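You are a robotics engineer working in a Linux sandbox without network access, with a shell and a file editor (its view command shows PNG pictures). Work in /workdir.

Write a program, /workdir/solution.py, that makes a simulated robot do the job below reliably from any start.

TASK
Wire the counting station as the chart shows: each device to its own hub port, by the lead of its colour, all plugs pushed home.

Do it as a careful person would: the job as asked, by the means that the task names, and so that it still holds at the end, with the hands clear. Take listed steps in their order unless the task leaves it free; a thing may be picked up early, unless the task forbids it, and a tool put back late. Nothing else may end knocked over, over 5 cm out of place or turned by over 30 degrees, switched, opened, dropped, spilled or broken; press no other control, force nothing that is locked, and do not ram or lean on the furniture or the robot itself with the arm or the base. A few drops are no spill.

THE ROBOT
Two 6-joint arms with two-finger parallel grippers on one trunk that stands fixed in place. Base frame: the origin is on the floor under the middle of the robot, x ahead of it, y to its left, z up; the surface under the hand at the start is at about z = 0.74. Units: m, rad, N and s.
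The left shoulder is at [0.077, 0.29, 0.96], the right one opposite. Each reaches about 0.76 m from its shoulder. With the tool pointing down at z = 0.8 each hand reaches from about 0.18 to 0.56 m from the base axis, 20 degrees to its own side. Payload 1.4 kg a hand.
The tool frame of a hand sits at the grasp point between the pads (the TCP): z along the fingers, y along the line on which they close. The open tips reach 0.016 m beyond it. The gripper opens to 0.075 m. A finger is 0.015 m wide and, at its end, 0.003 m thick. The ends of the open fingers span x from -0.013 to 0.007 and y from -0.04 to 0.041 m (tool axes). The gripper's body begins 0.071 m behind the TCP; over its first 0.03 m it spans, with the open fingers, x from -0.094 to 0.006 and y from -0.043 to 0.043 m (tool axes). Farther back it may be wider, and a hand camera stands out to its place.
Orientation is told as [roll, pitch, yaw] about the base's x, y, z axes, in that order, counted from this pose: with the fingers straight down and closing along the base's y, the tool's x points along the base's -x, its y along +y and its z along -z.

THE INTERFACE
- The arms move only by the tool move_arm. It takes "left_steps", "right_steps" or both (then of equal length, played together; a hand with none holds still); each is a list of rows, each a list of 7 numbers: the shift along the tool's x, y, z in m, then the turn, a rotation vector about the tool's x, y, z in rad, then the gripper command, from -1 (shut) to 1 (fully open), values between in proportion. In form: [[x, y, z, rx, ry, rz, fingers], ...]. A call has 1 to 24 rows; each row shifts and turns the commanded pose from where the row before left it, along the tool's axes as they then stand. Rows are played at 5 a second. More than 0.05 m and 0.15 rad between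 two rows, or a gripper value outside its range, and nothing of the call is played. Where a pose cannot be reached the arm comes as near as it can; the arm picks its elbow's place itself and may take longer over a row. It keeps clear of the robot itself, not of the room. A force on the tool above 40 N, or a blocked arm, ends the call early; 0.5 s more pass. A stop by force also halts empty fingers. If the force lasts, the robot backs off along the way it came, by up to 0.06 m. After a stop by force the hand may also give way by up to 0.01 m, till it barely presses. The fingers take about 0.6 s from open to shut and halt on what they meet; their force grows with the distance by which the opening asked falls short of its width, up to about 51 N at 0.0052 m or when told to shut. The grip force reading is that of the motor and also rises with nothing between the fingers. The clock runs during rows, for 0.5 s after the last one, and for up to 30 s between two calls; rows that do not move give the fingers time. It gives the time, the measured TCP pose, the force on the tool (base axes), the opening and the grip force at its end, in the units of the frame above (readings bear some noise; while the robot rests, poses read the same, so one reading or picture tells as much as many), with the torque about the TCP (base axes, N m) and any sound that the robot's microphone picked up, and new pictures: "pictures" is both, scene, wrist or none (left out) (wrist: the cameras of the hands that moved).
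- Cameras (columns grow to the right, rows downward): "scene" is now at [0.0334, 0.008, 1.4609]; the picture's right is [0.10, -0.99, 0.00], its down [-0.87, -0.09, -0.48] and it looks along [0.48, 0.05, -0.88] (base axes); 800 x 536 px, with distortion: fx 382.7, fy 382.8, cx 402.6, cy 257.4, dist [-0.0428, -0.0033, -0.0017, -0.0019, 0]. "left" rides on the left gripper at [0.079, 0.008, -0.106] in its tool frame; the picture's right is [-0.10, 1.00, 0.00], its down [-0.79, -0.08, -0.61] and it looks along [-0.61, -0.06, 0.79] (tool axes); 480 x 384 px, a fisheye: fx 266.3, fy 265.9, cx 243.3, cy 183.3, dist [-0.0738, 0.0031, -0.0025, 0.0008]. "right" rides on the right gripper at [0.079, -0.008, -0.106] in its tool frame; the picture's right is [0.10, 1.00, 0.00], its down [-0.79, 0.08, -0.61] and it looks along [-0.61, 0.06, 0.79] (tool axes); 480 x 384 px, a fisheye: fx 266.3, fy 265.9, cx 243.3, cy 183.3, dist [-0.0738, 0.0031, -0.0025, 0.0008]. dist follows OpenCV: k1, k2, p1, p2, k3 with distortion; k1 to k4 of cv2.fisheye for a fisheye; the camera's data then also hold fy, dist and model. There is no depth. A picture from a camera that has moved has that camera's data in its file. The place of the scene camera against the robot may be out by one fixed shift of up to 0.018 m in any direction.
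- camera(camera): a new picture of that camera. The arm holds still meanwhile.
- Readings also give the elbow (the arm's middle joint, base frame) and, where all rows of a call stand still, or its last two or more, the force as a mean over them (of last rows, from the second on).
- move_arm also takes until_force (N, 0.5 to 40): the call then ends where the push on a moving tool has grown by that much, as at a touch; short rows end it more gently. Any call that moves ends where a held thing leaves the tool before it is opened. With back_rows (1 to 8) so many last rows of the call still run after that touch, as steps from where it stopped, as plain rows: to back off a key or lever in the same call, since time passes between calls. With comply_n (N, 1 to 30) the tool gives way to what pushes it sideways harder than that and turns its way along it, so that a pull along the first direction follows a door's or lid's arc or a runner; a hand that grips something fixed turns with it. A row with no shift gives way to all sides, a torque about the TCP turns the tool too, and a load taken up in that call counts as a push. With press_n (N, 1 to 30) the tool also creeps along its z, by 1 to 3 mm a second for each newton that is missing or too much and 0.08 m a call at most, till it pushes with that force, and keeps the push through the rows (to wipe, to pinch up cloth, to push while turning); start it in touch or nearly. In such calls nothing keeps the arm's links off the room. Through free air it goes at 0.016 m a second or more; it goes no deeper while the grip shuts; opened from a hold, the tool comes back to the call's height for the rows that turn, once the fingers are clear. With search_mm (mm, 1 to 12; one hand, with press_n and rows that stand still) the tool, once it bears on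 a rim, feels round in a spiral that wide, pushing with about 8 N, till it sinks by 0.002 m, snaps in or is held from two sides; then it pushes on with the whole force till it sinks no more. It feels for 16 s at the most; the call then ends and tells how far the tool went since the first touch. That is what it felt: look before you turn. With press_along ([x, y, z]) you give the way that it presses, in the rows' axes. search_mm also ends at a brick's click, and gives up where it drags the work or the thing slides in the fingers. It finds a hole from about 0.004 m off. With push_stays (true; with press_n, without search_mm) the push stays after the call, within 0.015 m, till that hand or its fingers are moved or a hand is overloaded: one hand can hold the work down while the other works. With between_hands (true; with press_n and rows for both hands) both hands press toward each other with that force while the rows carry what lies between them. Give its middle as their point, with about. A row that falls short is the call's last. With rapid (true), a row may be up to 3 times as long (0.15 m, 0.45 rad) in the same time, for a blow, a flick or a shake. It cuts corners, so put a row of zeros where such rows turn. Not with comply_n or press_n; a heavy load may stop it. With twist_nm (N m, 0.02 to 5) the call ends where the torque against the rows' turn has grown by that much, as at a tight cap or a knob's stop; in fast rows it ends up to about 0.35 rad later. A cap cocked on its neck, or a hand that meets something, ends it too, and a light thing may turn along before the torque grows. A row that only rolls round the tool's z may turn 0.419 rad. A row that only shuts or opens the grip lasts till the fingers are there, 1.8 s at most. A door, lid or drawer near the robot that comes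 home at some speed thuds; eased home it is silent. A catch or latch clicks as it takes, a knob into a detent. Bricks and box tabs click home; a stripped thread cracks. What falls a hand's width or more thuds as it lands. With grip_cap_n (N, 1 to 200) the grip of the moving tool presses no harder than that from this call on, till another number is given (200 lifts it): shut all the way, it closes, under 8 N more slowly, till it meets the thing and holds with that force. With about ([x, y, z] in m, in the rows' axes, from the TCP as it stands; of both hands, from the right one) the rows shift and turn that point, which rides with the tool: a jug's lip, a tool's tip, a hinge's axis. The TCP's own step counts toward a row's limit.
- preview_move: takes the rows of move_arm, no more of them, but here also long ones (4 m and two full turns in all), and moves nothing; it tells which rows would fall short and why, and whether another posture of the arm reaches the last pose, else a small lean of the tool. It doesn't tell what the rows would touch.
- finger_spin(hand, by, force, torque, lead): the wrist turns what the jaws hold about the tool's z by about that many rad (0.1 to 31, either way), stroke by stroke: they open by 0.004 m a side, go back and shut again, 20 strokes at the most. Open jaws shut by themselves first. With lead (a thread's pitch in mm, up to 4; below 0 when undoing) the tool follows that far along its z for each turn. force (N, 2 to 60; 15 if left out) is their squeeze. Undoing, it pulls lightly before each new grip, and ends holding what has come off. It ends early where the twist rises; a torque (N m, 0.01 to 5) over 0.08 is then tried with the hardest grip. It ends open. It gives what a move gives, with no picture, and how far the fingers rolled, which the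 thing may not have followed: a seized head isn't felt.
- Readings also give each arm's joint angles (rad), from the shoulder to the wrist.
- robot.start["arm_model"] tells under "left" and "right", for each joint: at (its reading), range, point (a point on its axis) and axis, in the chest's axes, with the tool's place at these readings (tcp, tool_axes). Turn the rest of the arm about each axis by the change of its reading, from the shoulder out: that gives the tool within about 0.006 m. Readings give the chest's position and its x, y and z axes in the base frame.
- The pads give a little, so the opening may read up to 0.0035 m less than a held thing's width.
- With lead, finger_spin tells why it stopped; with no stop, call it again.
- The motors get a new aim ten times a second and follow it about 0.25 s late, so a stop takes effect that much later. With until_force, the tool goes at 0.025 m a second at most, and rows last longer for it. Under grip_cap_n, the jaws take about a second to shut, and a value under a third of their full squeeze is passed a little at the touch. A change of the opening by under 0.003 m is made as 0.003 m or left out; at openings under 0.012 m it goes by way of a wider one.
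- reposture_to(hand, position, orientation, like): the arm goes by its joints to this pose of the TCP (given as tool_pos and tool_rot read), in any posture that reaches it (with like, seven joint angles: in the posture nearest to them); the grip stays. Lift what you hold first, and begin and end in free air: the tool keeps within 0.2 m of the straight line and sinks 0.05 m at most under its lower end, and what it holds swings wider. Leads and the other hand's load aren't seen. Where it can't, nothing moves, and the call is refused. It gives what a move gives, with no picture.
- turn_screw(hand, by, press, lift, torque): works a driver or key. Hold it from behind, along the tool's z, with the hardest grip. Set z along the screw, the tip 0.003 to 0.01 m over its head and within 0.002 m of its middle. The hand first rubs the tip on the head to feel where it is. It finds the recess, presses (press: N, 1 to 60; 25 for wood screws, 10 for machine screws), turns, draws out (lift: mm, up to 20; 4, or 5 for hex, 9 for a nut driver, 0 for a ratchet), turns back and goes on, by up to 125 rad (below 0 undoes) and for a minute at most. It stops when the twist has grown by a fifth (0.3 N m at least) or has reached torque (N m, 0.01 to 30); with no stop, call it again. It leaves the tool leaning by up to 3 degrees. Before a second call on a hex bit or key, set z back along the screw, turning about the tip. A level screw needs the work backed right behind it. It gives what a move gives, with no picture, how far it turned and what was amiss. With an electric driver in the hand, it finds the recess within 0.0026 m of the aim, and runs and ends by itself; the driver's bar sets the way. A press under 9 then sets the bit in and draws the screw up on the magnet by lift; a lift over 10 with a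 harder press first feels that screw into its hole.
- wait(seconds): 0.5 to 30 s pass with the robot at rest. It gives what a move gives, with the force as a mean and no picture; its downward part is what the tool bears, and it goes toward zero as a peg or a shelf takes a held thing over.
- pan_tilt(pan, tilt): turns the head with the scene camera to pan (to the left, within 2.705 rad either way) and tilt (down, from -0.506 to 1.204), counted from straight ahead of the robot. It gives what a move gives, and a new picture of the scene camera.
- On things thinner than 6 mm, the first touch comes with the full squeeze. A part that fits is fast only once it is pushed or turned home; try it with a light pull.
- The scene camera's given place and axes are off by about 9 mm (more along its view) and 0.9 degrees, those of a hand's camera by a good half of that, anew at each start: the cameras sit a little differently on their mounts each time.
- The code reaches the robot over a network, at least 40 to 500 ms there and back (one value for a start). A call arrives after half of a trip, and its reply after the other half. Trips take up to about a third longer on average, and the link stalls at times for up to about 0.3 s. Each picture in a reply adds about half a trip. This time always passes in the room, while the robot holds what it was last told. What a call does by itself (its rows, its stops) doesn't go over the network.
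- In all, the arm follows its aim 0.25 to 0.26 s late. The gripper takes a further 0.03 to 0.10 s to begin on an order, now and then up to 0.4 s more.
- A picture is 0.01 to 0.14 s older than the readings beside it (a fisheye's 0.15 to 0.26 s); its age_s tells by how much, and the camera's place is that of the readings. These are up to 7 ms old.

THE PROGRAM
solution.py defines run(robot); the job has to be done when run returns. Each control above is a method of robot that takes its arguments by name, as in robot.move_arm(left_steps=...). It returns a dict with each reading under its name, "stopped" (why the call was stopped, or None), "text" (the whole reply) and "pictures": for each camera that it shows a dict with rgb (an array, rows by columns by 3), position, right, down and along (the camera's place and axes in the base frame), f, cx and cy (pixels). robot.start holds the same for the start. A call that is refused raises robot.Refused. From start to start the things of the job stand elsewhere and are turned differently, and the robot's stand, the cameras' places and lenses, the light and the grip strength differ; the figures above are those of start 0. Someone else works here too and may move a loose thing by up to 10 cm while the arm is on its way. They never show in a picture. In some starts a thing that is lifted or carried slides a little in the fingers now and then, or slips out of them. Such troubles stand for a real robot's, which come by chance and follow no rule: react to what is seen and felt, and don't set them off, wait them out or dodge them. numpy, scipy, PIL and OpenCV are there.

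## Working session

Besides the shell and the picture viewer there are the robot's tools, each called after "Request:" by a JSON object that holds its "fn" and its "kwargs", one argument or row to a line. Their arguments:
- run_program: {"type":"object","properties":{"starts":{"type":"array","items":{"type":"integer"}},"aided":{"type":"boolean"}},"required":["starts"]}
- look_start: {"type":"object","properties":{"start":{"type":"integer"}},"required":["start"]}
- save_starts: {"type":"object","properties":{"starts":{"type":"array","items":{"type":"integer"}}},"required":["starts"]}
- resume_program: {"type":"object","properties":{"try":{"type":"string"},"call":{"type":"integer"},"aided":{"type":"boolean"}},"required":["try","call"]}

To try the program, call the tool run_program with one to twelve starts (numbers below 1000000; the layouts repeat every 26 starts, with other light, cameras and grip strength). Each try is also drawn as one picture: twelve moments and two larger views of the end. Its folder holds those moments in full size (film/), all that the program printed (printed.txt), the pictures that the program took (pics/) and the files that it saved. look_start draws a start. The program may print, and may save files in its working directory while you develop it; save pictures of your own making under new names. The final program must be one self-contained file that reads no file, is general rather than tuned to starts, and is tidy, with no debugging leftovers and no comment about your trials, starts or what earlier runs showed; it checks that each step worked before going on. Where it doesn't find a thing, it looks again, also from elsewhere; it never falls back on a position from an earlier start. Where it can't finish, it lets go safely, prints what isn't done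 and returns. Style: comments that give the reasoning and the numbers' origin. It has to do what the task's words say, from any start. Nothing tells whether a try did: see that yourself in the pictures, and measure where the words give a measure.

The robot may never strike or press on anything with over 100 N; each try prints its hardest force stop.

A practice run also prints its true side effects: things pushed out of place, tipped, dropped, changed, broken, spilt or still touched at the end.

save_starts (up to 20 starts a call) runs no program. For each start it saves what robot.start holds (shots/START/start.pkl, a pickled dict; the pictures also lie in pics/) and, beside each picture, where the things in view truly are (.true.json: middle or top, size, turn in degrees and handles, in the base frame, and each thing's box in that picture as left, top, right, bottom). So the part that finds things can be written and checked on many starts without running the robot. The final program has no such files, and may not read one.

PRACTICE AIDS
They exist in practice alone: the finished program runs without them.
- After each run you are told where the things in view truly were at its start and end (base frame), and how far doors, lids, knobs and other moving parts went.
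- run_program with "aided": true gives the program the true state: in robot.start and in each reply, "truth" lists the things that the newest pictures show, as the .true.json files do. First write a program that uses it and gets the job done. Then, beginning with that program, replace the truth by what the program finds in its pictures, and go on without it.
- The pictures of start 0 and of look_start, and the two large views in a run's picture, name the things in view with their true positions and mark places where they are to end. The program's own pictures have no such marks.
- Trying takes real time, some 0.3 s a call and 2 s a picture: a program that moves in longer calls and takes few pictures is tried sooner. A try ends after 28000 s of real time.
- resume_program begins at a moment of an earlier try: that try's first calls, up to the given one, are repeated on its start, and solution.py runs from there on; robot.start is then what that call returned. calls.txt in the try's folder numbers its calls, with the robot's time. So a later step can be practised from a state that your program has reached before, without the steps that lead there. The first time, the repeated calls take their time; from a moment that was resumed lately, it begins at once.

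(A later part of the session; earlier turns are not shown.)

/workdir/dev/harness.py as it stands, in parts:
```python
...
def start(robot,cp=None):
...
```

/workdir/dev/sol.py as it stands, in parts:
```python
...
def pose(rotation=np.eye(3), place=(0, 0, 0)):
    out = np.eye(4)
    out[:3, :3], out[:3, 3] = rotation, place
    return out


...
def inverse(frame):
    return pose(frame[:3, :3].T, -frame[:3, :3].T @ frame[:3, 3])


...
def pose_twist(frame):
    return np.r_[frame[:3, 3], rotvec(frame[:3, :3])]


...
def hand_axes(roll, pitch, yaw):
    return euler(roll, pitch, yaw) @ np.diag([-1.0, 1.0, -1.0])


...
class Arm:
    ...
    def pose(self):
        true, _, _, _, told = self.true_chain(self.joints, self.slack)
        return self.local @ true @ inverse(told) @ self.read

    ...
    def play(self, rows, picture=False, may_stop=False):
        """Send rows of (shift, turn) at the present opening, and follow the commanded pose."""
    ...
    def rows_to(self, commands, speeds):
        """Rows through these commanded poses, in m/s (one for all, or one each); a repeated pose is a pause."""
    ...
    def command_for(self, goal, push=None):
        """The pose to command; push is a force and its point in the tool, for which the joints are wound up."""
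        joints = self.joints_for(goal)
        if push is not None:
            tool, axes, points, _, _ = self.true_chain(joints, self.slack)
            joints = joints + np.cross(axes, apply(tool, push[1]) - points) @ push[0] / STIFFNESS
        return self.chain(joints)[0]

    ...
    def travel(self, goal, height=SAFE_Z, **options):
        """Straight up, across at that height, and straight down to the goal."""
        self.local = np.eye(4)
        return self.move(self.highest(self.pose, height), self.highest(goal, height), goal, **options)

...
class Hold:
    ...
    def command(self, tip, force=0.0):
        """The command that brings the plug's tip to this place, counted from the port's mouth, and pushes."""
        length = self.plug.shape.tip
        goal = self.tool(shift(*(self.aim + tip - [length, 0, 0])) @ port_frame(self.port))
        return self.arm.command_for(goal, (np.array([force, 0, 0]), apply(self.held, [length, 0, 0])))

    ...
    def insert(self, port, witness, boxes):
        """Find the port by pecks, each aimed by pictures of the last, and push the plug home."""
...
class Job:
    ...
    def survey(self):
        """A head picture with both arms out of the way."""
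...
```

```bash
cd /workdir; cat dev/p4_hold.py
```

```text
# ---------------------------------------------------------------------------
# Taking a plug, carrying it and pushing it home
# ---------------------------------------------------------------------------
FINGER_ROOM = 0.013     # opening beyond a plug's width: more than the aim's error, less than a neighbour's gap
PAD_GIVE = 0.001        # by this much the opening reads less than a held plug's width
FINGER_END = np.array([0.005, 0, 0.016])    # between the fingers' ends, in the tool's frame
HELD_AT = -0.019        # the rear third is held, so that the fingers stay off the device when the plug is home
MOST_ROLL = 0.4         # rolled any more, the hand's upper finger would close above a lying plug
TRAIL_Z = 0.085         # over the plugs that are home, yet so low that a cable cannot fall on a device
LANE_X = -0.085         # from here back, the hand passes all devices at that height
PUSHES = (12, 20, 27, 32)       # N; plugs need 6 to 24 N by their kind, and get little more than it takes
HOME_GAP = 0.0012       # a plug that is home is flush; one that waits at its catch stands out by 3 mm


def port_frame(port):
    return shift(0, PORTS[port][1], PORT_Z)


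def label_mask(view, port):
    """The pixels of a port's label, against which its plug has no outline."""
    canvas = np.zeros(view.value.shape, np.float32)
    corners = np.array(list(product([0], (-0.5, 0.5), (-0.5, 0.5)))) * [0, *LABEL_SIZE]
    paint(canvas, view.project(corners + [0, PORTS[port][1], LABEL_Z]))
    return canvas


def widened(mask, pixels=2):
    return cv2.dilate(mask, np.ones((2 * pixels + 1,) * 2))


class Grasp:
    """A way to take a plug by its sides. Only a hand that leans back over the cable can plug it in."""

    def __init__(self, arm, pitch, reverse=False, lean=0.0):
        self.arm, self.pitch, self.reverse, self.lean = arm, pitch, reverse, lean

    def roll(self, plug):
        """Pads are too rough to set a rolled plug straight, so the hand rolls with it."""
        return self.lean + (np.clip(plug.roll, -MOST_ROLL, MOST_ROLL) if abs(plug.roll) > 0.07 else 0)

    def opening(self, plug):
        return plug.shape.extent(plug.roll - self.roll(plug)) + FINGER_ROOM

    def tool(self, plug):
        """The tool's pose, with the fingers' ends 1 mm over the level of the plug's underside."""
        axes = (euler(self.roll(plug), tilt(plug.frame), heading(plug.frame))
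                @ hand_axes(0, self.pitch, np.pi * self.reverse))
        end = apply(plug.frame, [-0.013 if self.reverse else HELD_AT, 0, 0])
        underside = 0 if end[2] < 0.02 else end[2] - plug.shape.height / 2
        end[2] = underside + 0.001 + abs(np.sin(self.roll(plug))) * self.opening(plug) / 2
        return pose(axes, end - axes @ FINGER_END)

    def fits(self, plug, boxes, room=0.005, carried_to=None):
        """Whether the hand has room and reach at the plug, or with the plug once that is carried to a pose."""
        tool = self.tool(plug)
        if carried_to is not None:
            tool = carried_to @ inverse(plug.frame) @ tool
        return (self.arm.clearance(tool, self.opening(plug), boxes) > room
                and self.arm.reaches(tool, shift(0, 0, 0.05) @ tool))


class Hold:
    """A plug that a hand closes on."""

    def __init__(self, grasp, plug):
        self.arm, self.plug, self.grasp = grasp.arm, plug, grasp
        self.held = None        # the plug's frame in the tool's
        self.aim = np.zeros(3)  # what friction and sag take from a move at the port, added to the next one
        self.port = self.witness = None     # where it is being plugged in, and the other arm, which watches that

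    def tool(self, frame):
        return frame @ inverse(self.held)

    def check(self):
        if self.arm.width < 0.004:
            raise Trouble("the plug slipped out")

    # -- taking and laying down ---------------------------------------------
    def take(self):
        """From a hover to fingers shut on a lying plug. Each look corrects what the last move missed."""
        arm = self.arm
        goal = self.grasp.tool(self.plug)
        for _ in range(4):
            arm.opening = self.grasp.opening(self.plug)
            arm.move(shift(0, 0, 0.014) @ goal, speed=0.1)
            arm.settle(shift(0, 0, 0.014) @ goal, 0.002, 2)
            # Aimed 2 mm too deep, the fingers' ends surely come down on the table.
            reply = arm.play(arm.rows_to([arm.shifted(shift(0, 0, -0.016))], 0.04) + [np.zeros(6)], picture=True)
            self.plug = self.plug.fit_lying(arm.look(reply), 0.0025)
            if self.plug.match < 0.35:
                raise Trouble("the plug is not between the fingers")
            goal = self.grasp.tool(self.plug)
            miss = euler(0, 0, -heading(self.plug.frame)) @ (apply(arm.pose, FINGER_END) - apply(goal, FINGER_END))
            askew = euler(0, 0, -heading(self.plug.frame)) @ rotvec(arm.pose[:3, :3] @ goal[:3, :3].T)
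            if abs(miss[0]) < 0.003 and abs(miss[1]) < 0.0045 and miss[2] < 0.0035 and abs(askew[0]) < 0.1:
                return self.close()
            arm.play(arm.rows_to([arm.shifted(shift(0, 0, 0.016))], 0.08))
        raise Trouble("the fingers do not come down beside the plug")

    def take_in_port(self):
        """The same for a plug that sticks in its port."""
        goal = self.grasp.tool(self.plug)
        self.arm.move(shift(0, 0, 0.014) @ goal, speed=0.1)
        self.arm.settle(shift(0, 0, 0.014) @ goal, 0.002, 2)
        self.arm.play(self.arm.rows_to([self.arm.shifted(shift(0, 0, -0.014))], 0.04))
        self.arm.settle(goal, 0.001, 3)
        self.close()

    def close(self):
        """Closing pads centre the plug and turn its length along them."""
        held = inverse(self.arm.pose) @ self.plug.frame
        self.arm.grip(0, rest=3)
        along = unit(held[:3, 0] * [1, 0, 1])
        across = [0, np.sign(held[1, 1]), 0] if self.flush else unit(np.cross(held[:3, 2], along))
        middle = self.plug.shape.middle
        self.held = pose(np.c_[along, across, np.cross(along, across)], apply(held, middle) * [1, 0, 1]) @ shift(*-middle)

    @property
    def flush(self):
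        """Whether the opening is the plug's width. Held by its corners, or with a cable, it is wider."""
        return -0.0012 < self.arm.width + PAD_GIVE - self.plug.shape.width < 0.0009

    def carry(self, frame):
        """Take the plug to this pose, low and trailing its cable."""
        arm, goal = self.arm, self.tool(frame)
        arm.local = np.eye(4)
        up = arm.highest(arm.pose, TRAIL_Z)
        out = shift(min(0, LANE_X - up[0, 3]), 0, 0) @ up
        arm.move(up, *[out][:arm.reaches(out, margin=0.04)], arm.highest(goal, TRAIL_Z), speed=0.12)
        self.check()
        arm.move(goal, speed=0.1)
        self.check()

    def lay(self):
        """Down until a finger's end is on the table, and let go."""
        arm = self.arm
        lowest = apply(arm.pose, FINGER_END)[2] - abs(arm.pose[2, 1]) * arm.width / 2
        arm.move(shift(0, 0, -0.001 - lowest) @ arm.pose, speed=0.06)
        self.let_go()

    def let_go(self):
        arm = self.arm
        arm.grip(arm.width + FINGER_ROOM, rest=2)
        arm.play(arm.rows_to([arm.shifted(shift(0, 0, 0.035))], 0.06))

    # -- plugging in --------------------------------------------------------
    def measure(self, reply):
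        """Where the plug is now. The own camera places the hand; the other sees from the side how the plug has slid."""
        def covered(view):
            return np.maximum(self.plug.silhouette(view, 5), widened(self.arm.finger_mask(view)))

        self.check()
        self.plug.frame = self.arm.pose @ self.held
        self.arm.look(reply, lambda view: self.plug.silhouette(view, 5))
        self.plug.frame = self.arm.pose @ self.held
        view = self.witness.look(hidden=covered)
        hidden = widened(np.maximum(self.arm.finger_mask(view), label_mask(view, self.port)), 1)

        def trial(x, z, angle):
            pads = self.plug.frame @ shift(HELD_AT, 0, 0) @ pose(turn([0, angle, 0]), [x, 0, z])
            return (self.plug.moved(pads @ shift(-HELD_AT, 0, 0))
                    .fit(view, [0.002, 0.0001, 0.002, 0.002, 0.08, 0.002], (3, 2, 2), pads, hidden))

        plug = trial(0, 0, 0)
        if plug.match < 0.75:
            plug = max((trial(*slide) for slide in product((0, -0.005, 0.005), (0, -0.004, 0.004), (0, -0.25, 0.25))),
                       key=lambda other: other.match)
        if plug.match < 0.45:
            raise Trouble("the plug does not sit well in the fingers")
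        self.plug, self.held = plug, inverse(self.arm.pose) @ plug.frame

    def command(self, tip, force=0.0):
        """The command that brings the plug's tip to this place, counted from the port's mouth, and pushes."""
        length = self.plug.shape.tip
        goal = self.tool(shift(*(self.aim + tip - [length, 0, 0])) @ port_frame(self.port))
        return self.arm.command_for(goal, (np.array([force, 0, 0]), apply(self.held, [length, 0, 0])))

    def tip_after(self, commands, speeds):
        """Move, and see where the plug's tip has got to."""
        self.measure(self.arm.play(self.arm.rows_to(commands, speeds) + [np.zeros(6)], picture=True, may_stop=True))
        return apply(inverse(port_frame(self.port)) @ self.plug.frame, [self.plug.shape.tip, 0, 0])

    def peck(self, y, z):
        """Draw back, come in slowly and press with some 9 N, which takes a tip that is in the mouth a little way in."""
        back, near, touch, press = (self.command([x, y, z], force)
                                    for x, force in ((-0.012, 0), (-0.003, 0), (0.004, 1), (0.004, 6)))
        return self.tip_after([back, back, near, touch, press], [0.09, 0.09, 0.02, 0.015, 0.05])

    @property
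    def snapped(self):
        return "snap" in " ".join(self.arm.sounds)

    def push(self, tip):
        """Push ever harder until the plug snaps in. False if it only sits on the rim."""
        for force in PUSHES:
            if self.snapped:
                return True
            light, hard = self.command([tip[0], 0, 0], 3), self.command([tip[0] + 0.002, 0, 0], force)
            tip = self.tip_after([hard, hard, light], 0.07)
            if tip[0] < 0.0025:
                return False
        if self.snapped or tip[0] > self.plug.shape.tip - HOME_GAP:
            return True
        raise Trouble("the plug jams")

    def insert(self, port, witness, boxes):
        """Find the port by pecks, each aimed by pictures of the last, and push the plug home."""
        self.port, self.witness = port, witness
        self.arm.sounds.clear()
        self.measure(None)
        if self.arm.clearance(self.tool(port_frame(port)), self.arm.width, boxes) < -0.003:
            raise Trouble("the plug has tipped in the fingers")
        tip = apply(inverse(port_frame(port)) @ self.plug.frame, [self.plug.shape.tip, 0, 0])
        if tip[0] < -0.002:
            tip = self.tip_after([self.command([x, 0, 0]) for x in (-0.015, -0.015, -0.005)], [0.06, 0.06, 0.02])
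            self.aim[1:] -= 0.8 * tip[1:]
        # The mouth catches a tip within about 1 mm. Each miss makes the port less likely to be just there.
        spots = np.array(list(product(np.arange(-6, 7), repeat=2))) * 0.0005
        odds = (1 + ((spots / 0.001) ** 2).sum(1)) ** -2
        for _ in range(16):
            if tip[0] > 0.001 and self.push(tip):
                # Slack first: joints that are still wound up would jerk the opening fingers into the device.
                self.arm.play(self.arm.rows_to([self.command([self.plug.shape.tip, 0, 0])], 0.05), may_stop=True)
                return self.let_go()
            if tip[0] > -0.002:
                odds *= 1 - 0.7 * np.exp(-((spots - tip[1:]) ** 2).sum(1) / 0.001 ** 2)
            spot = spots[odds.argmax()]
            tip = self.peck(*spot)
            if tip[0] < -0.004:
                raise Trouble("something is in the way at the port")
            if tip[0] < 0.001:
                self.aim[1:] -= 0.6 * np.clip(tip[1:] - spot, -0.004, 0.004)
        raise Trouble("the tip does not find the port")
```

```bash
cd /workdir; cat dev/p5_job.py; cat dev/harness.py
```

```text
# ---------------------------------------------------------------------------
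# The job
# ---------------------------------------------------------------------------
TABLE_AREA = (-0.26, 0.14, -0.62, 0.62)     # where leads are looked for: all that lies before the chart
MIDDLE_Y = 0.025        # a plug this near the hub's middle lies clear of both short leads once they are plugged in
MOST_BEND = 0.9         # a plug that is laid down further round from its cable's pull flips when it is let go
SPRING_BACK = 0.4       # else it turns back by about this share of that angle
CALIBRATION_POSES = [   # x, y, z, pitch, yaw for the left hand: they show labels and move every joint
    (-0.13, 0.14, 0.13, -0.5, -0.2), (-0.13, 0.22, 0.07, -0.55, -0.9), (-0.07, 0.05, 0.05, -0.65, 0),
    (-0.12, 0, 0.06, -0.4, 0.8), (-0.11, 0.06, 0.11, -0.1, 0)]
SPARE_POSES = [(-0.15, y, 0.1, -0.2, 0) for y in (0.1, 0.2, 0.02, 0.3, 0.15, 0.25)]


class Lead:
    def __init__(self, colour, ports):
        self.colour = colour
        self.hub, self.device = sorted(ports, key=lambda port: PORTS[port][0] != "hub")
        self.ports = [self.hub, self.device]
        self.side = np.sign(PORTS[self.device][1])
        # Every cable is 0.10 to 0.13 m longer than the way between its ports.
        self.length = abs(PORTS[self.hub][1] - PORTS[self.device][1]) + 0.12
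        self.long = self.length > 0.3
        self.cells = np.zeros((0, 2))   # where the head camera last saw its colour on the table
        self.loose = []                 # and its plugs there
        self.wrong = []                 # readings of plugs that the fingers or a closer look disproved


class Job:
    def __init__(self, robot):
        self.robot = robot
        self.arms = [Arm(robot, "left"), Arm(robot, "right")]
        self.station, self.view, self.hold, self.leads = None, None, None, []
        self.plugged = {}       # the plugs that are in their ports, home or not, as last seen

    def home(self, port):
        return port in self.plugged and self.plugged[port].frame[0, 3] > -HOME_GAP

    # -- looking ------------------------------------------------------------
    def prepare(self):
        """Find the station, and learn each arm's errors from its labels."""
        for arm in self.arms:
            arm.opening = OPEN_WIDTH
            arm.park()
        for head in (None, (0, 1.0), (0.3, 1.0), (-0.3, 1.0), (0, 0.75)):
            reply = self.robot.pan_tilt(pan=head[0], tilt=head[1]) if head else self.robot.camera(camera="scene")
            self.view = View(reply["pictures"]["scene"])
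            self.station = find_station(self.view)
            if self.station:
                break
        else:
            raise Trouble("the station is not in sight")
        self.leads = [Lead(colour, [port for port, own in enumerate(self.station.colours) if own == colour])
                      for colour in COLOURS]
        for arm in self.arms:
            arm.station, arm.base = self.station, inverse(self.station.frame)
            for count, (x, y, z, pitch, yaw) in enumerate(CALIBRATION_POSES + SPARE_POSES):
                if count >= len(CALIBRATION_POSES) and arm.fingertip_pixels() is not None:
                    break
                arm.local = np.eye(4)
                goal = pose(hand_axes(0, pitch, yaw * arm.sign), [x, y * arm.sign, z])
                arm.note_fingertips(arm.look(arm.move(goal, picture=True)))
            arm.park()

    def survey(self):
        """A head picture with both arms out of the way."""
        for arm in self.arms:
            arm.park()
        view = View(self.robot.camera(camera="scene")["pictures"]["scene"])
        view.pose, self.view = self.view.pose, view
        free = 1 - device_mask(view)
        for lead in self.leads:
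            # A cable is two pixels wide here and pales by the blur; specks of grain are shorter than it.
            _, parts, sizes, _ = cv2.connectedComponentsWithStats((view.tints[lead.colour] * free > 0.7).astype(np.uint8))
            pixels = np.argwhere((parts > 0) & (sizes[parts, cv2.CC_STAT_AREA] > 12))[:, ::-1]
            cells = view.on_level(pixels, 0.004)[:, :2] if len(pixels) else np.zeros((0, 2))
            lead.cells = cells[np.all((cells > TABLE_AREA[::2]) & (cells < TABLE_AREA[1::2]), axis=1)]

    def look_down(self, x, y):
        """A picture from a hand that points down. It is finer than the head's and also shows what is beside the devices."""
        arm = self.engage(self.arms_for(y)[0])
        arm.opening = OPEN_WIDTH
        view = arm.look(arm.travel(pose(hand_axes(0, 0, 0), [x, y, SAFE_Z]), picture=True))
        return view, arm.finger_mask(view)

    def inspect(self, view, hidden, port):
        """See whether a plug is in this port, and how far it stands out."""
        hidden = widened(np.maximum(hidden, label_mask(view, port)), 1)
        plug = max((Plug(self.station.colours[port], PORTS[port][2], shift(-gap, 0, 0) @ port_frame(port))
                    .fit(view, [0.003, 0.0003, 0.0002, 0.02, 0.01, 0.02], (3, 2, 2), hidden=hidden)
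                    for gap in (0, 0.003, 0.006, 0.009)), key=lambda plug: plug.match + 10 * plug.frame[0, 3])
        self.plugged.pop(port, None)
        if plug.match > 0.45:
            self.plugged[port] = plug

    def inspect_all(self):
        for ports in ([0, 1], [2, 3], [4, 5], [6, 7]):
            view, hidden = self.look_down(-0.04, np.mean([PORTS[port][1] for port in ports]))
            for port in ports:
                self.inspect(view, hidden, port)
        for arm in self.arms:
            arm.sounds.clear()

    def loose_plugs(self, lead, view, hidden=0, area=TABLE_AREA):
        """The lead's plugs that lie in an area of this picture, by their ports."""
        hidden = np.maximum(hidden, device_mask(view))
        for plug in self.plugged.values():
            hidden = np.maximum(hidden, plug.silhouette(view, 2))
        ports = [port for port in lead.ports if port not in self.plugged]
        kinds = [PORTS[port][2] for port in ports]
        readings = [plug for plug in search(view, lead.colour, kinds, hidden, area)
                    if not any(plug.kind == other.kind and np.linalg.norm(plug.middle - other.middle) < 0.012
                               for other in lead.wrong)]
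        return dict(zip(ports, share_out(readings, kinds).values()))

    def seek(self, lead, port, y):
        return self.loose_plugs(lead, *self.look_down(-0.07, y), (*TABLE_AREA[:2], y - 0.16, y + 0.16))[port]

    def find(self, lead, port):
        plugs = self.loose_plugs(lead, self.view)
        plug, lead.loose = plugs[port], [plug for plug in plugs.values() if plug]
        for y in sorted((0.45, 0.27, 0.09, -0.09, -0.27, -0.45), key=lambda y: abs(y - PORTS[port][1])):
            plug = plug or self.seek(lead, port, y)
        if not plug:
            lead.wrong.clear()
            raise Trouble("the plug is not in sight")
        return plug

    def other(self, arm):
        return self.arms[arm is self.arms[0]]

    def engage(self, arm):
        self.other(arm).park()
        return arm

    # -- planning -----------------------------------------------------------
    def boxes(self, but=None):
        """What the hand has to keep clear of: the devices and the plugs in them."""
        plugs = [(-BODY - CONE, 0, PORTS[port][1] - 0.009, PORTS[port][1] + 0.009, PORT_Z + 0.006)
                 for port in self.plugged if port != but]
        return np.array([*DEVICES, *plugs])

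    def arms_for(self, *ys):
        return self.arms if sum(ys) > 0 else self.arms[::-1]

    def plugging_grasps(self, plug, port):
        """The grasps with which this plug could be pushed home."""
        grasps = [Grasp(arm, pitch) for arm in self.arms_for(plug.middle[1], PORTS[port][1])
                  for pitch in (-0.7, -0.75, -0.6, -0.5)]
        return [grasp for grasp in grasps if abs(plug.roll) < MOST_ROLL + 0.05
                and grasp.fits(plug, self.boxes(port), 0.002, port_frame(port))]

    def direct_grasp(self, plug, port, room=0.005):
        """One of those with which it can also be taken, or None."""
        return next((grasp for grasp in self.plugging_grasps(plug, port)
                     if grasp.fits(plug, self.boxes(port), room)), None)

    def spots(self, lead, plug, aside):
        """Places to lay a plug down at, the best first, each with the heading that the plug will come to rest in."""
        anchors = [np.array([-BODY - CONE, PORTS[port][1]]) for port in lead.ports if port in self.plugged]
        taken = cKDTree(np.concatenate(
            [other.cells for other in self.leads if other is not lead] + [[[1.0, 0]]]
            + [apply(mate.frame, mate.shape.body)[::8, :2] for mate in lead.loose if mate.kind != plug.kind]))
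        # A long lead's first plug goes most of its way now: the cable then trails straight and hardly turns it.
        near = [-0.12, PORTS[lead.hub][1], 0] if lead.long and not anchors else plug.middle
        # The hand rolls a plug level, as far as it can.
        roll = np.sign(plug.roll) * max(0, abs(plug.roll) - MOST_ROLL - 0.6)
        behind, boxes, spots = apply(plug.frame, [-0.13, 0, 0]), self.boxes(), []
        for x, y in product((-0.07, -0.09, -0.11, -0.13), (-0.01, 0.005, 0.02) * np.array(lead.side) if aside
                            else np.arange(-0.45, 0.46, 0.015)):
            drawn = np.array([x, y]) - behind[:2]
            pull = np.arctan2(drawn[1], drawn[0])
            for bend in np.linspace(-MOST_BEND, MOST_BEND, 9):
                spot = lying(plug.colour, plug.kind, (x, y), pull + bend, roll)
                cover = apply(spot.frame, np.outer(np.arange(0.01, -0.06, -0.015), [1, 0, 0]))
                if any(np.linalg.norm(cover[-1, :2] - anchor) > lead.length - 0.05 for anchor in anchors):
                    continue
                gaps = np.minimum(taken.query(cover[:, :2])[0], box_gaps(cover, boxes))
                rest = wrap(pull + (1 - SPRING_BACK) * bend)
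                cost = (np.maximum(0, 0.03 - gaps).sum() + 0.3 * np.linalg.norm(spot.middle - near)
                        + max(0, 0.11 - np.linalg.norm(drawn))      # a cable can be drawn but not pushed
                        + 0.03 * abs(rest) + 0.02 * bend ** 2)
                spots.append((cost, len(spots), spot, rest, wrap(pull - heading(plug.frame)) + bend))
        return [entry[2:] for entry in sorted(spots)]

    def detour(self, lead, plug, port, aside=False):
        """A grasp, and a free spot where the plug can be laid so that it can then be taken for plugging in."""
        boxes, spots = self.boxes(), self.spots(lead, plug, aside)
        later = self.plugging_grasps(lying(plug.colour, plug.kind, plug.middle, 0), port)
        for lean in (0, 0.25, -0.25):
            grasps = [Grasp(arm, pitch, reverse, lean) for pitch in (-0.6, -0.3, 0) for reverse in (False, True)
                      for arm in self.arms_for(plug.middle[1])]
            grasps = [(grasp, hand_angles(grasp.tool(plug))[2]) for grasp in grasps if grasp.fits(plug, boxes)]
            # Best with room for a swing of 17 degrees either way; at the least, a step in the right direction.
            for swings, count in (((-0.3, 0.3), 600), ((0,), 600), ((), None)) if grasps else ():
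                for spot, rest, turned in spots[:count]:
                    # The hand has to go round the way that the cable does, or it winds the cable up.
                    grasp = next((grasp for grasp, yaw in grasps if abs(yaw + turned) < np.pi
                                  and grasp.fits(plug, boxes, carried_to=spot.frame)), None)
                    laid = (lying(plug.colour, plug.kind, spot.middle, rest + swing) for swing in swings)
                    if grasp and all(any(next_grasp.fits(way, boxes) for next_grasp in later) for way in laid):
                        return grasp, spot
        raise Trouble("no grasp reaches the plug")

    # -- acting -------------------------------------------------------------
    def fetch(self, lead, port, plug, aside=False):
        """Take a loose plug. Returns the spot to lay it at, or None if it can go straight into its port."""
        for _ in range(4):
            grasp, spot = None if aside else self.direct_grasp(plug, port), None
            if not grasp:
                grasp, spot = self.detour(lead, plug, port, aside)
            arm = self.engage(grasp.arm)
            arm.opening = grasp.opening(plug)
            seen = plug.found_again(arm.look(arm.travel(shift(0, 0, 0.05) @ grasp.tool(plug), picture=True)))
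            if seen.match < 0.55:
                seen = self.seek(lead, port, np.clip(plug.middle[1], -0.45, 0.45))
                if not seen:
                    lead.wrong.append(plug)
                    raise Trouble("the plug is not where it was seen")
                plug = seen
                continue
            planned, plug = plug, seen
            if (grasp.fits(plug, self.boxes(), 0.001) and abs(plug.roll - planned.roll) < MOST_ROLL
                    and np.linalg.norm(plug.middle - planned.middle) < 0.02):
                break
        else:
            raise Trouble("the looks at the plug do not agree")
        self.hold = hold = Hold(grasp, plug)
        hold.take()
        hold.check()
        if not hold.flush and not spot:
            if abs(arm.width + PAD_GIVE - SHAPES[PORTS[sum(lead.ports) - port][2]].width) < 0.0008:
                lead.wrong.append(plug)     # it is the lead's other plug
            raise Trouble(f"the fingers hold {1000 * arm.width:.1f} mm, which is not the plug's width")
        lead.wrong.clear()
        return spot

    def lay_at(self, spot):
        self.hold.carry(shift(0, 0, 0.015) @ spot.frame)
        self.hold.lay()
        self.hold = None

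    def watch(self, arm, port):
        """Bring this hand to where its camera sees the port from the side, over the cables and clear of the other hand."""
        arm.opening = 0.02
        for pitch, yaw in product((-0.75, -0.5), (1.2, 1.0, 0.8)):
            axes = hand_axes(0, pitch, -yaw * arm.sign)
            end = np.array([-0.025 - 0.115 / np.tan(yaw), PORTS[port][1] + 0.115 * arm.sign, 0.08])
            goal = pose(axes, end - axes @ FINGER_END)
            if arm.reaches(goal) and arm.clearance(goal, arm.opening, self.boxes()) > 0.01:
                arm.travel(goal, 0.12, rest=1)
                return arm
        raise Trouble("the other hand cannot watch the port")

    def plug_in(self, port):
        """Push the held plug home, and see that it stays when the hand is off."""
        arm = self.hold.arm
        witness = self.watch(self.other(arm), port)
        self.plugged.pop(port, None)
        self.hold.insert(port, witness, self.boxes())
        self.hold = None
        view = witness.look()
        self.inspect(view, arm.finger_mask(view), port)
        witness.park()

    def connect(self, lead, port):
        """One step towards having this plug home: turn it the right way, plug it in, or push it the last bit."""
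        if port in self.plugged:
            plug = self.plugged[port]
            grasp = self.direct_grasp(plug, port, 0.001)
            if not grasp:
                raise Trouble("no grasp reaches the plug in its port")
            self.engage(grasp.arm).opening = grasp.opening(plug)
            grasp.arm.look(grasp.arm.travel(shift(0, 0, 0.05) @ grasp.tool(plug), picture=True))
            self.hold = Hold(grasp, plug)
            self.hold.take_in_port()
            return self.plug_in(port)
        spot = self.fetch(lead, port, self.find(lead, port))
        if spot:
            return self.lay_at(spot)
        self.hold.carry(shift(-0.018 - SHAPES[PORTS[port][2]].tip, 0, 0) @ port_frame(port))
        self.plug_in(port)

    def set_aside(self, lead):
        """Bring this lead's device plug to the middle, if it lies where the other short lead is to go."""
        plug = self.find(lead, lead.device)
        if plug.middle[1] * lead.side > -MIDDLE_Y:
            return False
        self.lay_at(self.fetch(lead, lead.device, plug, aside=True))
        return True

    def let_go(self):
        """After trouble: set down what a hand holds, and clear the hands."""
        hold, self.hold = self.hold, None
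        if not hold:
            return
        arm = hold.arm
        if hold.witness:
            hold.witness.park()
        if arm.opening == 0 and arm.width > 0.004 and apply(arm.pose, FINGER_END)[2] > 0.012:
            arm.move(shift(min(0, -0.09 - arm.pose[0, 3]), 0, 0) @ arm.pose, speed=0.05)
            hold.lay()
        else:
            hold.let_go()

    def steps(self):
        """The order of the plugs, such that no plug has to be fetched from under a finished lead.

        The short leads lie on each other's side. The one that is nearer to the middle gets its hub plug
        in, and its other plug waits in the middle until the second lead has crossed over. The long ones
        lie beside their devices, and are carried from there over the short ones to the hub.
        """
        first, second = sorted((lead for lead in self.leads if not lead.long),
                               key=lambda lead: -lead.side * lead.cells[:, 1].sum() / max(1, len(lead.cells)))
        return ([(first, first.hub, first), (second, second.hub, first), (second, second.device, None),
                 (first, first.device, None)]
                + [(lead, port, None) for lead in self.leads if lead.long for port in lead.ports])

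    def work(self):
        self.survey()
        for lead, port, waiting in self.steps() * 1:
            for attempt in range(8):
                if self.home(port):
                    break
                try:
                    if not (waiting and attempt < 3 and waiting.device not in self.plugged and self.set_aside(waiting)):
                        self.connect(lead, port)
                except Trouble as trouble:
                    print(f"{lead.colour} {PORTS[port][2]} plug: {trouble}")
                    self.let_go()
                if any("pop" in sound for arm in self.arms for sound in arm.sounds):
                    self.inspect_all()
                self.survey()
        self.inspect_all()
        for arm in self.arms:
            arm.park()
import sys,pickle,time,traceback,os
sys.path.insert(0,'/workdir/dev')
import sol
from sol import *
np.set_printoptions(linewidth=200,suppress=True)
REC=[];G=dict(verb=1,calls=0,t=0,job=None,img=0,truth=None)
def show(P): return '%s %s'%((P[:3,3]*1000).round(1),np.degrees(hand_angles(P)).round(1))
def showp(P): return '%s %s'%((P[:3,3]*1000).round(1),np.degrees(Rotation.from_matrix(P[:3,:3]).as_euler('xyz')).round(1))
def desc(p): return 'None' if p is None else '%s %s%s(%4.0f,%4.0f,%4.0f) s%.0f f%.2f m%.2f'%(p.colour,p.kind,'^%.0f'%np.degrees(p.roll) if abs(p.roll)>0.07 else '',*(p.middle[:2]*1000),np.degrees(heading(p.frame)),p.score,p.fill,p.match)
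def say(*a): print('%4d %5.0f'%(G['calls'],G['t']),*a,flush=True)
class Spy:
    def __init__(s,r): s.r=r;s.start=r.start;s.Refused=r.Refused
    def __getattr__(s,k):
        f=getattr(s.r,k)
        def g(**kw):
            r=f(**kw);G['calls']+=1;G['t']=r.get('t',G['t'])
            if r.get('stopped') or r.get('heard') or 'out of reach' in r['text']: say('   !',k,r.get('stopped'),r.get('heard'),[l for l in r['text'].split('\n') if ': ' not in l or l.split(': ')[0] not in r])
            if 'truth' in r and r['truth']: G['truth']=r['truth']
            return r
        return g
def wrapm(cls,name,after=None,before=None):
    f=getattr(cls,name)
    def g(self,*a,**k):
        if before: before(self,*a,**k)
        r=f(self,*a,**k)
        if after: after(self,r,*a,**k)
        return r
    setattr(cls,name,g)
def overlay(view,plugs,name,centre=None,Z=4,W=130,H=110,pts=None):
    u=view.project(plugs[0].middle if centre is None else centre)
    x0,y0=int(u[0]-W/2),int(u[1]-H/2)
    im=cv2.getRectSubPix(view.lens['rgb'],(W,H),(float(np.clip(x0+(W-1)/2,0,479)),float(np.clip(y0+(H-1)/2,0,383))))
    im=cv2.resize(im[:,:,::-1],None,fx=Z,fy=Z,interpolation=cv2.INTER_CUBIC)
    f=lambda px:((px-[x0,y0]+0.5)*Z-0.5)
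    for p in plugs:
        for q in f(p.outline(view)[1]): cv2.circle(im,tuple(np.round(q).astype(int)),1,(255,255,255),-1)
        m=view.project(apply(p.frame,p.shape.metal));cv2.polylines(im,[np.round(f(m[hull(m)])).astype(np.int32)],True,(255,0,255),1)
    if pts is not None:
        for q in f(view.project(pts)): cv2.circle(im,tuple(np.round(q).astype(int)),2,(0,255,255),-1)
    im=np.ascontiguousarray(im[::-1,::-1]) if view.lens['model']=='fisheye' else im
    cv2.putText(im,'%d c%d %s'%(G['img'],G['calls'],name),(5,18),0,0.6,(0,255,255),2)
    cv2.imwrite('ov_%03d_%03d.jpg'%(G['calls'],G['img']),im);G['img']+=1
def topview(view,name):
    y,x=np.meshgrid(np.arange(0.58,-0.6,-0.0015),np.arange(0.14,-0.27,-0.0015))
    u=view.project(np.stack([x,y,0*x+0.004],-1)).astype(np.float32)
    im=cv2.remap(view.lens['rgb'],u[...,0],u[...,1],cv2.INTER_CUBIC)[:,:,::-1].copy()
    cv2.putText(im,name,(5,18),0,0.6,(0,255,255),2)
    return im
def a_look(arm,v,*a,**k):
    G['view']=v
    REC.append(dict(kind='look',call=G['calls'],side=arm.side,lens={k:x for k,x in v.lens.items() if k!='rgb'},pose=v.pose.copy(),tool=arm.pose,mount=arm.mount,marks=v.marks,joints=arm.joints,read=arm.read,command=arm.command))
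wrapm(Arm,'look',a_look)
def a_play(arm,r,*a,**k):
    G['F']=arm.base[:3,:3]@r[arm.side+'_force']
    if G['verb']>1: say('     ',arm.side[0],show(arm.pose),'lag',((arm.read[:3,3]-arm.command[:3,3])*1000).round(1),'F',G['F'].round(1),'w',arm.width)
wrapm(Arm,'play',a_play)
def checkpoint(job):
    r=job.robot;job.robot=None
    for a in job.arms: a.robot=None
    pickle.dump((job,G['calls']),open('cp_%03d.pkl'%G['calls'],'wb'))
    job.robot=r
    for a in job.arms: a.robot=r
def slim(v):
    v.rgb=v.value=v.tints=v.masks=None
def a_survey(job,r):
    say('SURVEY home',[p for p in range(8) if job.home(p)])
    cv2.imwrite('top_%03d.jpg'%G['calls'],topview(job.view,'call %d'%G['calls']))
    keep=job.view;import copy;job.view=copy.copy(keep);slim(job.view)
    for a in job.arms: slim(a.eye)
    checkpoint(job);job.view=keep
wrapm(Job,'survey',a_survey)
wrapm(Job,'loose_plugs',lambda j,r,l,v,*a:(say('  sees',v.lens['model'][:4],*map(desc,r.values())),[overlay(v,[p for p in r.values() if p],'hover',Z=2,W=260,H=220) for _ in [0] if v.lens['model']=='fisheye' and any(r.values())]))
wrapm(Plug,'found_again',lambda p,r,v:(say('  hover',desc(r),'tilt %.0f'%np.degrees(tilt(r.frame)),'off',((r.middle-p.middle)*1000).round(1),'marks',v.marks),overlay(v,[r],'hover')))
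wrapm(Job,'detour',lambda j,r,*a,**k:say('  detour',r[0].arm.side,'pitch',r[0].pitch,'rev',r[0].reverse,'lean',r[0].lean,'->',desc(r[1])))
wrapm(Hold,'take',lambda h,r:(say('  took',h.arm.side,'pitch',h.grasp.pitch,desc(h.plug),'w %.1f'%(h.arm.width*1000),'held',showp(h.held),'end in plug',(apply(inverse(h.held),FINGER_END)*1000).round(1)),overlay(G['view'],[h.plug],'take')))
def a_measure(h,r,*a):
    v=G['view'];e=apply(inverse(port_frame(h.port))@h.plug.frame,[h.plug.shape.tip,0,0])
    say('    tip',h.plug.kind,(e*1000).round(1),'rpy',np.degrees(Rotation.from_matrix(h.plug.frame[:3,:3]).as_euler('xyz')).round(1),'m%.2f'%h.plug.match,'end',(apply(inverse(h.held),FINGER_END)*1000).round(1)[::2],'p%.1f'%np.degrees(Rotation.from_matrix(h.held[:3,:3]).as_euler('xyz'))[1],'F',G['F'].round(0),'marks',v.marks)
    REC[-1].update(plug=(h.plug.colour,h.plug.kind,h.plug.frame.copy()),holder=h.arm.pose,port=h.port,width=h.arm.width)
    overlay(v,[h.plug],'tip',pts=apply(port_frame(h.port),[[0,0,0]]),Z=6,W=86,H=73)
wrapm(Hold,'measure',a_measure)
def a_insp(j,r,v,hid,port):
    p=j.plugged.get(port)
    say('  inspect',port,'none' if p is None else 'x %.1f m%.2f'%(p.frame[0,3]*1000,p.match),'marks',v.marks)
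    overlay(v,[p or Plug(j.station.colours[port],PORTS[port][2],port_frame(port))],'inspect',Z=6,W=86,H=73)
wrapm(Job,'inspect',a_insp)
def a_prep(job,r):
    for a in job.arms: say('cal',a.side,len(a.sightings),a.fingertip_pixels() is not None,np.degrees(a.errors[:6]).round(1))
    say('station',showp(job.station.frame))
wrapm(Job,'prepare',a_prep)
def start(robot,cp=None):
    spy=Spy(robot)
    if cp:
        job,G['calls']=pickle.load(open(cp,'rb'));job.robot=spy
        for a in job.arms: a.robot=spy
    else:
        job=Job(spy);job.prepare()
    G['job']=job
    return job
def finish():
    pickle.dump(REC,open('rec.pkl','wb'))
    say('END home',[p for p in range(8) if G['job'].home(p)] if G['job'] else None,'cpu %.0f'%time.process_time())
```

```bash
cd /workdir; cat solution.py; grep -v SURVEY runs/018_start3/printed.txt | cut -c1-170
```

```text
import sys; sys.path.insert(0,'/workdir/dev')
from harness import *
def ik(a,goal,q):
    for _ in range(10):
        t,ax,pt=a.chain(q);q=q+np.linalg.solve(twists_at(t,ax,pt),pose_twist(inverse(t)@goal))
    return q
def run(robot):
    job=start(robot,'/workdir/runs/017_start3/cp_063.pkl');job.survey()
    lead=[l for l in job.leads if l.colour=='blue'][0];port=2
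    job.fetch(lead,port,job.find(lead,port));h=job.hold;a=h.arm
    h.carry(shift(-0.027,0,0.008)@port_frame(port))
    h.port,h.witness=port,job.watch(job.other(a),port);h.measure(None)
    def go(cs,sp,tag):
        r=a.play(a.rows_to(cs,sp)+[np.zeros(6)],may_stop=True)
        tip=apply(inverse(port_frame(port))@a.pose@h.held,[0.009,0,0])
        print(tag,(tip*1000).round(1),'lag',((ik(a,a.read,a.joints)-ik(a,a.command,a.joints))*1000).round(0),'F',G['F'].round(1),'slack %.1f'%a.slack)
    Z=0.009
    for x in (-30,-26,-22,-18,-14,-10,-6,-10,-14,-18,-22,-26,-30): go([h.command([x/1000,0,Z])],0.02,'step %d'%x)
    for z in (3,6,9,12,9,6,3,0,-3): go([h.command([-0.03,0,Z+z/1000])],0.02,'z %d'%z)
    for name,back,v in (('A',-0.012,0.09),('B',-0.025,0.09),('D',-0.025,0.04)):
        for dz in (0,0,0,0.002,-0.002,0.002,0):
            b,n,t,p=(h.command([x,0,Z+dz],f) for x,f in ((back,0),(-0.003,0),(0.004,1),(0.004,6)))
            go([b,b,n,t,p],[v,v,0.02,0.015,0.05],'%s dz %2.0f'%(name,dz*1000))
    for dz in (0,0,0,0.002,-0.002,0.002,0):
        b,n,t,p=(h.command([x,0,Z+dz],f) for x,f in ((-0.025,0),(-0.003,0),(0.006,0),(0.006,6)))
        go([b,b,n],[0.09,0.09,0.02],'C dz %2.0f'%(dz*1000));go([t],0.015,'   touch');go([p],0.05,'   press')
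  64     0   sees radi blue flat( -95,-114,  78) s518 f0.83 m0.93 blue jack( -48,-122,  79) s326 f0.81 m0.86
  65   131   hover blue flat( -96,-114,  80) s0 f0.00 m0.91 tilt 0 off [-0.5 -0.8  0.5] marks 202
  69   137   took right pitch -0.7 blue flat( -96,-114,  80) s0 f0.00 m0.89 w 15.8 held [-11.4   0.   25.3] [180.  -40.8 180. ] end in plug [-18.5   0.   -3.7]
  74   146     tip flat [-17.6   0.9  12.7] rpy [0.2 0.4 0.4] m0.84 end [-18.5  -4.7] p-41.0 F [-1. -1.  0.] marks 148
step -30 [-30.   -1.1   4.4] lag [-3. 11. -5.  2. -5. -4.] F [0.4 0.9 0.4] slack 1.0
step -26 [-29.3  -0.    5.5] lag [ 2.  5.  2.  4. -1.  3.] F [ 0.5 -0.8 -0.3] slack -0.2
step -22 [-25.3  -0.8   7.5] lag [ 3. -2.  8.  2.  2.  2.] F [0.  0.2 0. ] slack -1.0
step -18 [-19.   -0.2  11. ] lag [ 1. -8.  7. -1.  0. -2.] F [-0.3 -0.7 -0.4] slack -1.0
step -14 [-14.9  -0.4  10.2] lag [ 2. -5.  5.  1.  2. -1.] F [-1.8 -1.2  0. ] slack -1.0
step -10 [-11.2   1.4  10.1] lag [ 4. -4.  4. -4.  1.  1.] F [-0.7 -0.8  0.3] slack -1.0
step -6 [-6.3  0.8 10.1] lag [ 2. -1. -0. -0.  3.  2.] F [-0.5 -0.3  0.1] slack -1.0
step -10 [-7.3 -1.   9. ] lag [-1.  5. -9.  5.  2. -2.] F [-0.4 -0.1 -0.5] slack 0.6
step -14 [-13.5  -0.9   5.5] lag [-1. 11. -9.  6. -1. -1.] F [0.4 0.4 0.7] slack 1.0
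step -18 [-17.6  -1.    4.6] lag [ -2.  14. -11.   8.  -2.  -2.] F [0.5 0.1 0. ] slack 1.0
step -22 [-21.3  -0.5   5. ] lag [ -2.  15. -15.  10.  -2.  -2.] F [ 0.1  1.3 -0.1] slack 1.0
step -26 [-25.3  -1.4   4.6] lag [ -3.  14. -11.   8.  -0.  -2.] F [ 0.2  1.1 -0.2] slack 1.0
step -30 [-30.   -1.5   4.3] lag [-2. 12. -7.  6. -1. -3.] F [ 0.9  0.6 -0.7] slack 1.0
z 3 [-29.8  -1.    6.4] lag [-2. 14. -5. -1. -2. -2.] F [ 0.9  0.5 -1.3] slack 1.0
z 6 [-29.3  -0.7   9.9] lag [ -2.  12.   0. -10.  -1.  -3.] F [1. 1. 0.] slack 1.0
z 9 [-30.6  -2.3  10.6] lag [-2. 15.  1. -4. -2. -3.] F [ 0.1  0.1 -0.4] slack 1.0
z 12 [-30.7  -2.2  13.6] lag [-2. 15.  1. -3. -2. -1.] F [-0.  -0.3 -0.7] slack 1.0
z 9 [-30.6  -2.2  13.6] lag [-2.  9. -2.  6. -2. -1.] F [ 0.5  0.1 -0.1] slack 1.0
z 6 [-29.6  -1.4  14.1] lag [-3.  2. -3.  6. -2. -3.] F [-0.1 -0.2 -0.2] slack 1.0
z 3 [-29.    0.4  13.9] lag [-2. -1. -7.  8. -2. -1.] F [ 0.4 -0.1  1.7] slack 1.0
z 0 [-28.9   0.9  11.5] lag [-1. -2. -7.  6. -1. -1.] F [0.1 1.3 0.4] slack 1.0
z -3 [-29.2   0.6   7.7] lag [-1. -1. -7.  7. -2. -1.] F [0.3 0.2 0.9] slack 1.0
A dz  0 [1.8 0.8 9.7] lag [ 30.   9.  12.  95. -60.   2.] F [-6.5 -1.5  0. ] slack -1.0
A dz  0 [ 1.7 -0.7  9.5] lag [ 31.   6.  15.  97. -68.  -1.] F [-6.  -1.1 -0.2] slack -1.0
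A dz  0 [ 2.  -1.8  9.7] lag [ 30.   4.  20.  95. -65.  -2.] F [-7.1  0.2  0.6] slack -1.0
A dz  2 [ 1.6 -1.5 11.9] lag [ 31.   0.  27.  87. -66.   2.] F [-7.3 -2.3  0.6] slack -1.0
A dz -2 [ 1.8 -2.1  9.1] lag [ 30.  -0.  21.  98. -65.  -2.] F [-6.8  2.2  0.4] slack -1.0
A dz  2 [ 1.8 -1.7 11.7] lag [ 30.   2.  21.  94. -67.  -1.] F [-6.5 -0.1 -0.4] slack -1.0
A dz  0 [ 2.  -2.8  9.7] lag [ 29.   2.  21.  97. -67.  -4.] F [-8.   0.8  0.7] slack -1.0
B dz  0 [ 2.6 -3.8 10.2] lag [ 29.  -0.  24.  94. -65.  -3.] F [-7.4 -1.2 -0.1] slack -0.2
B dz  0 [ 1.9 -3.3 10.9] lag [ 27.  -3.  29.  91. -64.  -6.] F [-7.4 -0.5  1. ] slack -1.0
B dz  0 [ 1.8 -3.6 10.3] lag [ 29.  -4.  32.  87. -65.  -4.] F [-7.6 -0.6  0.1] slack -1.0
B dz  2 [ 1.7 -3.6 12.5] lag [ 28.  -5.  34.  85. -66.  -3.] F [-8.  -1.1  0.1] slack -1.0
B dz -2 [ 1.6 -4.4  8.7] lag [ 28.  -6.  32.  92. -66.  -2.] F [-7.2 -0.5 -0.8] slack -1.0
B dz  2 [ 1.8 -4.4 13.2] lag [ 28.  -7.  34.  89. -65.  -6.] F [-6.3  0.8  0.1] slack -1.0
B dz  0 [ 1.6 -4.8 11. ] lag [ 27.  -9.  40.  84. -65.  -2.] F [-6.2 -0.4  0.6] slack -1.0
D dz  0 [ 1.5 -5.4 10.9] lag [ 26. -10.  39.  89. -69.  -1.] F [-6.7 -0.7  0.3] slack -1.0
D dz  0 [ 1.7 -6.5 10.3] lag [ 25.  -8.  38.  91. -66.  -4.] F [-7.4 -1.2  0.1] slack -1.0
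D dz  0 [ 1.7 -6.2 10.7] lag [ 25. -11.  43.  84. -67.  -2.] F [-7.6 -0.4  0.1] slack -1.0
D dz  2 [ 1.7 -6.7 12.9] lag [ 24. -15.  51.  76. -67.  -2.] F [-6.6  0.1 -0.8] slack -1.0
D dz -2 [ 1.8 -7.   9. ] lag [ 24. -11.  39.  92. -68.  -3.] F [-7.1 -0.8  0.7] slack -1.0
D dz  2 [ 1.8 -6.8 12.5] lag [ 23. -14.  50.  78. -71.  -2.] F [-6.5 -0.5  0.6] slack -1.0
D dz  0 [ 1.6 -7.1 10.2] lag [ 23. -15.  54.  73. -71.  -6.] F [-6.1  0.1 -0.1] slack -1.0
C dz  0 [-5.3 -9.8  9.7] lag [ -4. -27.  46. -13.  -2.   1.] F [-0.4 -0.3 -0.2] slack 1.0
   touch [-0.4 -6.   8. ] lag [  1. -20.  34.   2.  -4.   5.] F [-2.  -1.8  1.3] slack -1.0
   press [ 1.7 -7.3  8.7] lag [ 25. -13.  53.  81. -70.  -1.] F [-6.9 -0.2  0.8] slack -1.0
C dz  0 [-5. -8. 11.] lag [ -2. -26.  37.  -7.  -3.   5.] F [-1.8  0.1 -0.6] slack 1.0
   touch [-0.5 -6.  10.2] lag [  1. -27.  39.   1.  -5.   7.] F [-0.9 -0.2 -0.3] slack -1.0
   press [ 1.5 -7.4 10.5] lag [ 26. -17.  52.  86. -70.   0.] F [-7.3 -0.5  0.5] slack -1.0
C dz  0 [-4.9 -8.6 10.9] lag [ -3. -27.  41. -10.  -1.   1.] F [ 0.4 -0.7  0.1] slack 1.0
   touch [-0.4 -6.   8.8] lag [  2. -22.  36.   1.  -2.   4.] F [-1.   0.4 -0.3] slack -1.0
   press [ 1.6 -7.3  9.1] lag [ 24. -15.  54.  81. -74.  -3.] F [-6.6  0.8  0.6] slack -1.0
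C dz  2 [-5.2 -7.6 12.7] lag [ -2. -25.  36.  -7.  -5.  -1.] F [-1.1 -1.1 -1.1] slack 1.0
   touch [-0.5 -6.  11.4] lag [ -0. -27.  42.  -5. -10.  -2.] F [-1.4 -0.4  0. ] slack -1.0
   press [ 1.6 -7.1 12. ] lag [ 24. -18.  56.  79. -76.  -1.] F [-5.7  0.2  0.4] slack -1.0
C dz -2 [-5.7 -8.4  7.4] lag [ -3. -23.  37.  -4.  -6.   4.] F [ 0.4 -0.2 -0.2] slack 1.0
   touch [-0.6 -5.6  7. ] lag [  0. -22.  32.   7.  -9.   4.] F [-1.5 -0.3  0.4] slack -1.0
   press [ 1.6 -6.8  7.4] lag [ 25. -14.  52.  83. -74.  -0.] F [-8.7 -0.9  1. ] slack -1.0
C dz  2 [-5.7 -7.6 12.7] lag [ -1. -24.  34.  -1.  -2.   5.] F [-1.2 -0.6  0.7] slack 1.0
   touch [-0.4 -6.6 11.4] lag [  1. -24.  35.   6.  -3.   6.] F [-0.7  0.2  0.1] slack -1.0
   press [ 1.6 -7.7 11.9] lag [ 26. -16.  53.  85. -69.   1.] F [-7.9 -0.4 -0.1] slack -1.0
C dz  0 [-5.6 -9.1 10.3] lag [ -5. -27.  40.  -4.  -8.   2.] F [-1.3  0.6 -1.5] slack 1.0
   touch [-0.6 -6.8  8.8] lag [ -1. -26.  42.  -2.  -9.   3.] F [-1.  -0.6  0. ] slack -1.0
   press [ 1.5 -8.1 10. ] lag [ 24. -19.  57.  82. -73.   0.] F [-5.8  0.  -0.4] slack -1.0
```

```bash
cd /workdir; cat > solution.py <<'EOF'
import sys; sys.path.insert(0,'/workdir/dev')
from harness import *
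def run(robot):
    job=start(robot,'/workdir/runs/017_start3/cp_063.pkl');job.survey()
    a=job.arms[1];a.opening=0
    def cmd(x,f,z=0.06,y=0.066):
        return a.command_for(pose(hand_axes(0,-0.7,0),[x,y,z]),(np.array([f,0,0]),np.array([0,0,0.016])))
    a.travel(pose(hand_axes(0,-0.7,0),[-0.16,0.066,0.06]))
    def lag(tag):
        d=pose_twist(inverse(a.command)@a.read)
        print(tag,(a.base[:3,:3]@(a.read[:3,3]-a.command[:3,3])*1000).round(1),(d[3:]*1000).round(0),G['F'].round(1))
    def cycle(x0,rnd,tag,z=0.06,y=0.066,n=12):
        b,n_,t,p=(cmd(x0+x,f,z,y) for x,f in ((-0.015,0),(-0.003,0),(0.004,1),(0.004,6)))
        print('windup',((p[:3,3]-t[:3,3])*1000).round(1))
        for i in range(n):
            for cs,sp in (([b,b,n_,t,p],[0.09,0.09,0.02,0.015,0.05]),)+((([b,b,n_],[0.09,0.09,0.02]),) if i%4==3 or i==0 else ()):
                rows=a.rows_to(cs,sp)
                if rnd: rows=[np.round(r,rnd) for r in rows]
                a.play(rows+[np.zeros(6)],may_stop=True)
                if len(cs)==3: lag('%s %d'%(tag,i))
    cycle(-0.14,0,'free')
    cycle(-0.14,4,'free4')
    a.travel(pose(hand_axes(0,-0.7,0),[-0.05,0.044,0.06]),0.07)
    cycle(-0.015,4,'touch4',y=0.044)
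    cycle(-0.015,0,'touch',y=0.044)
EOF
```

```text
(no output)
```

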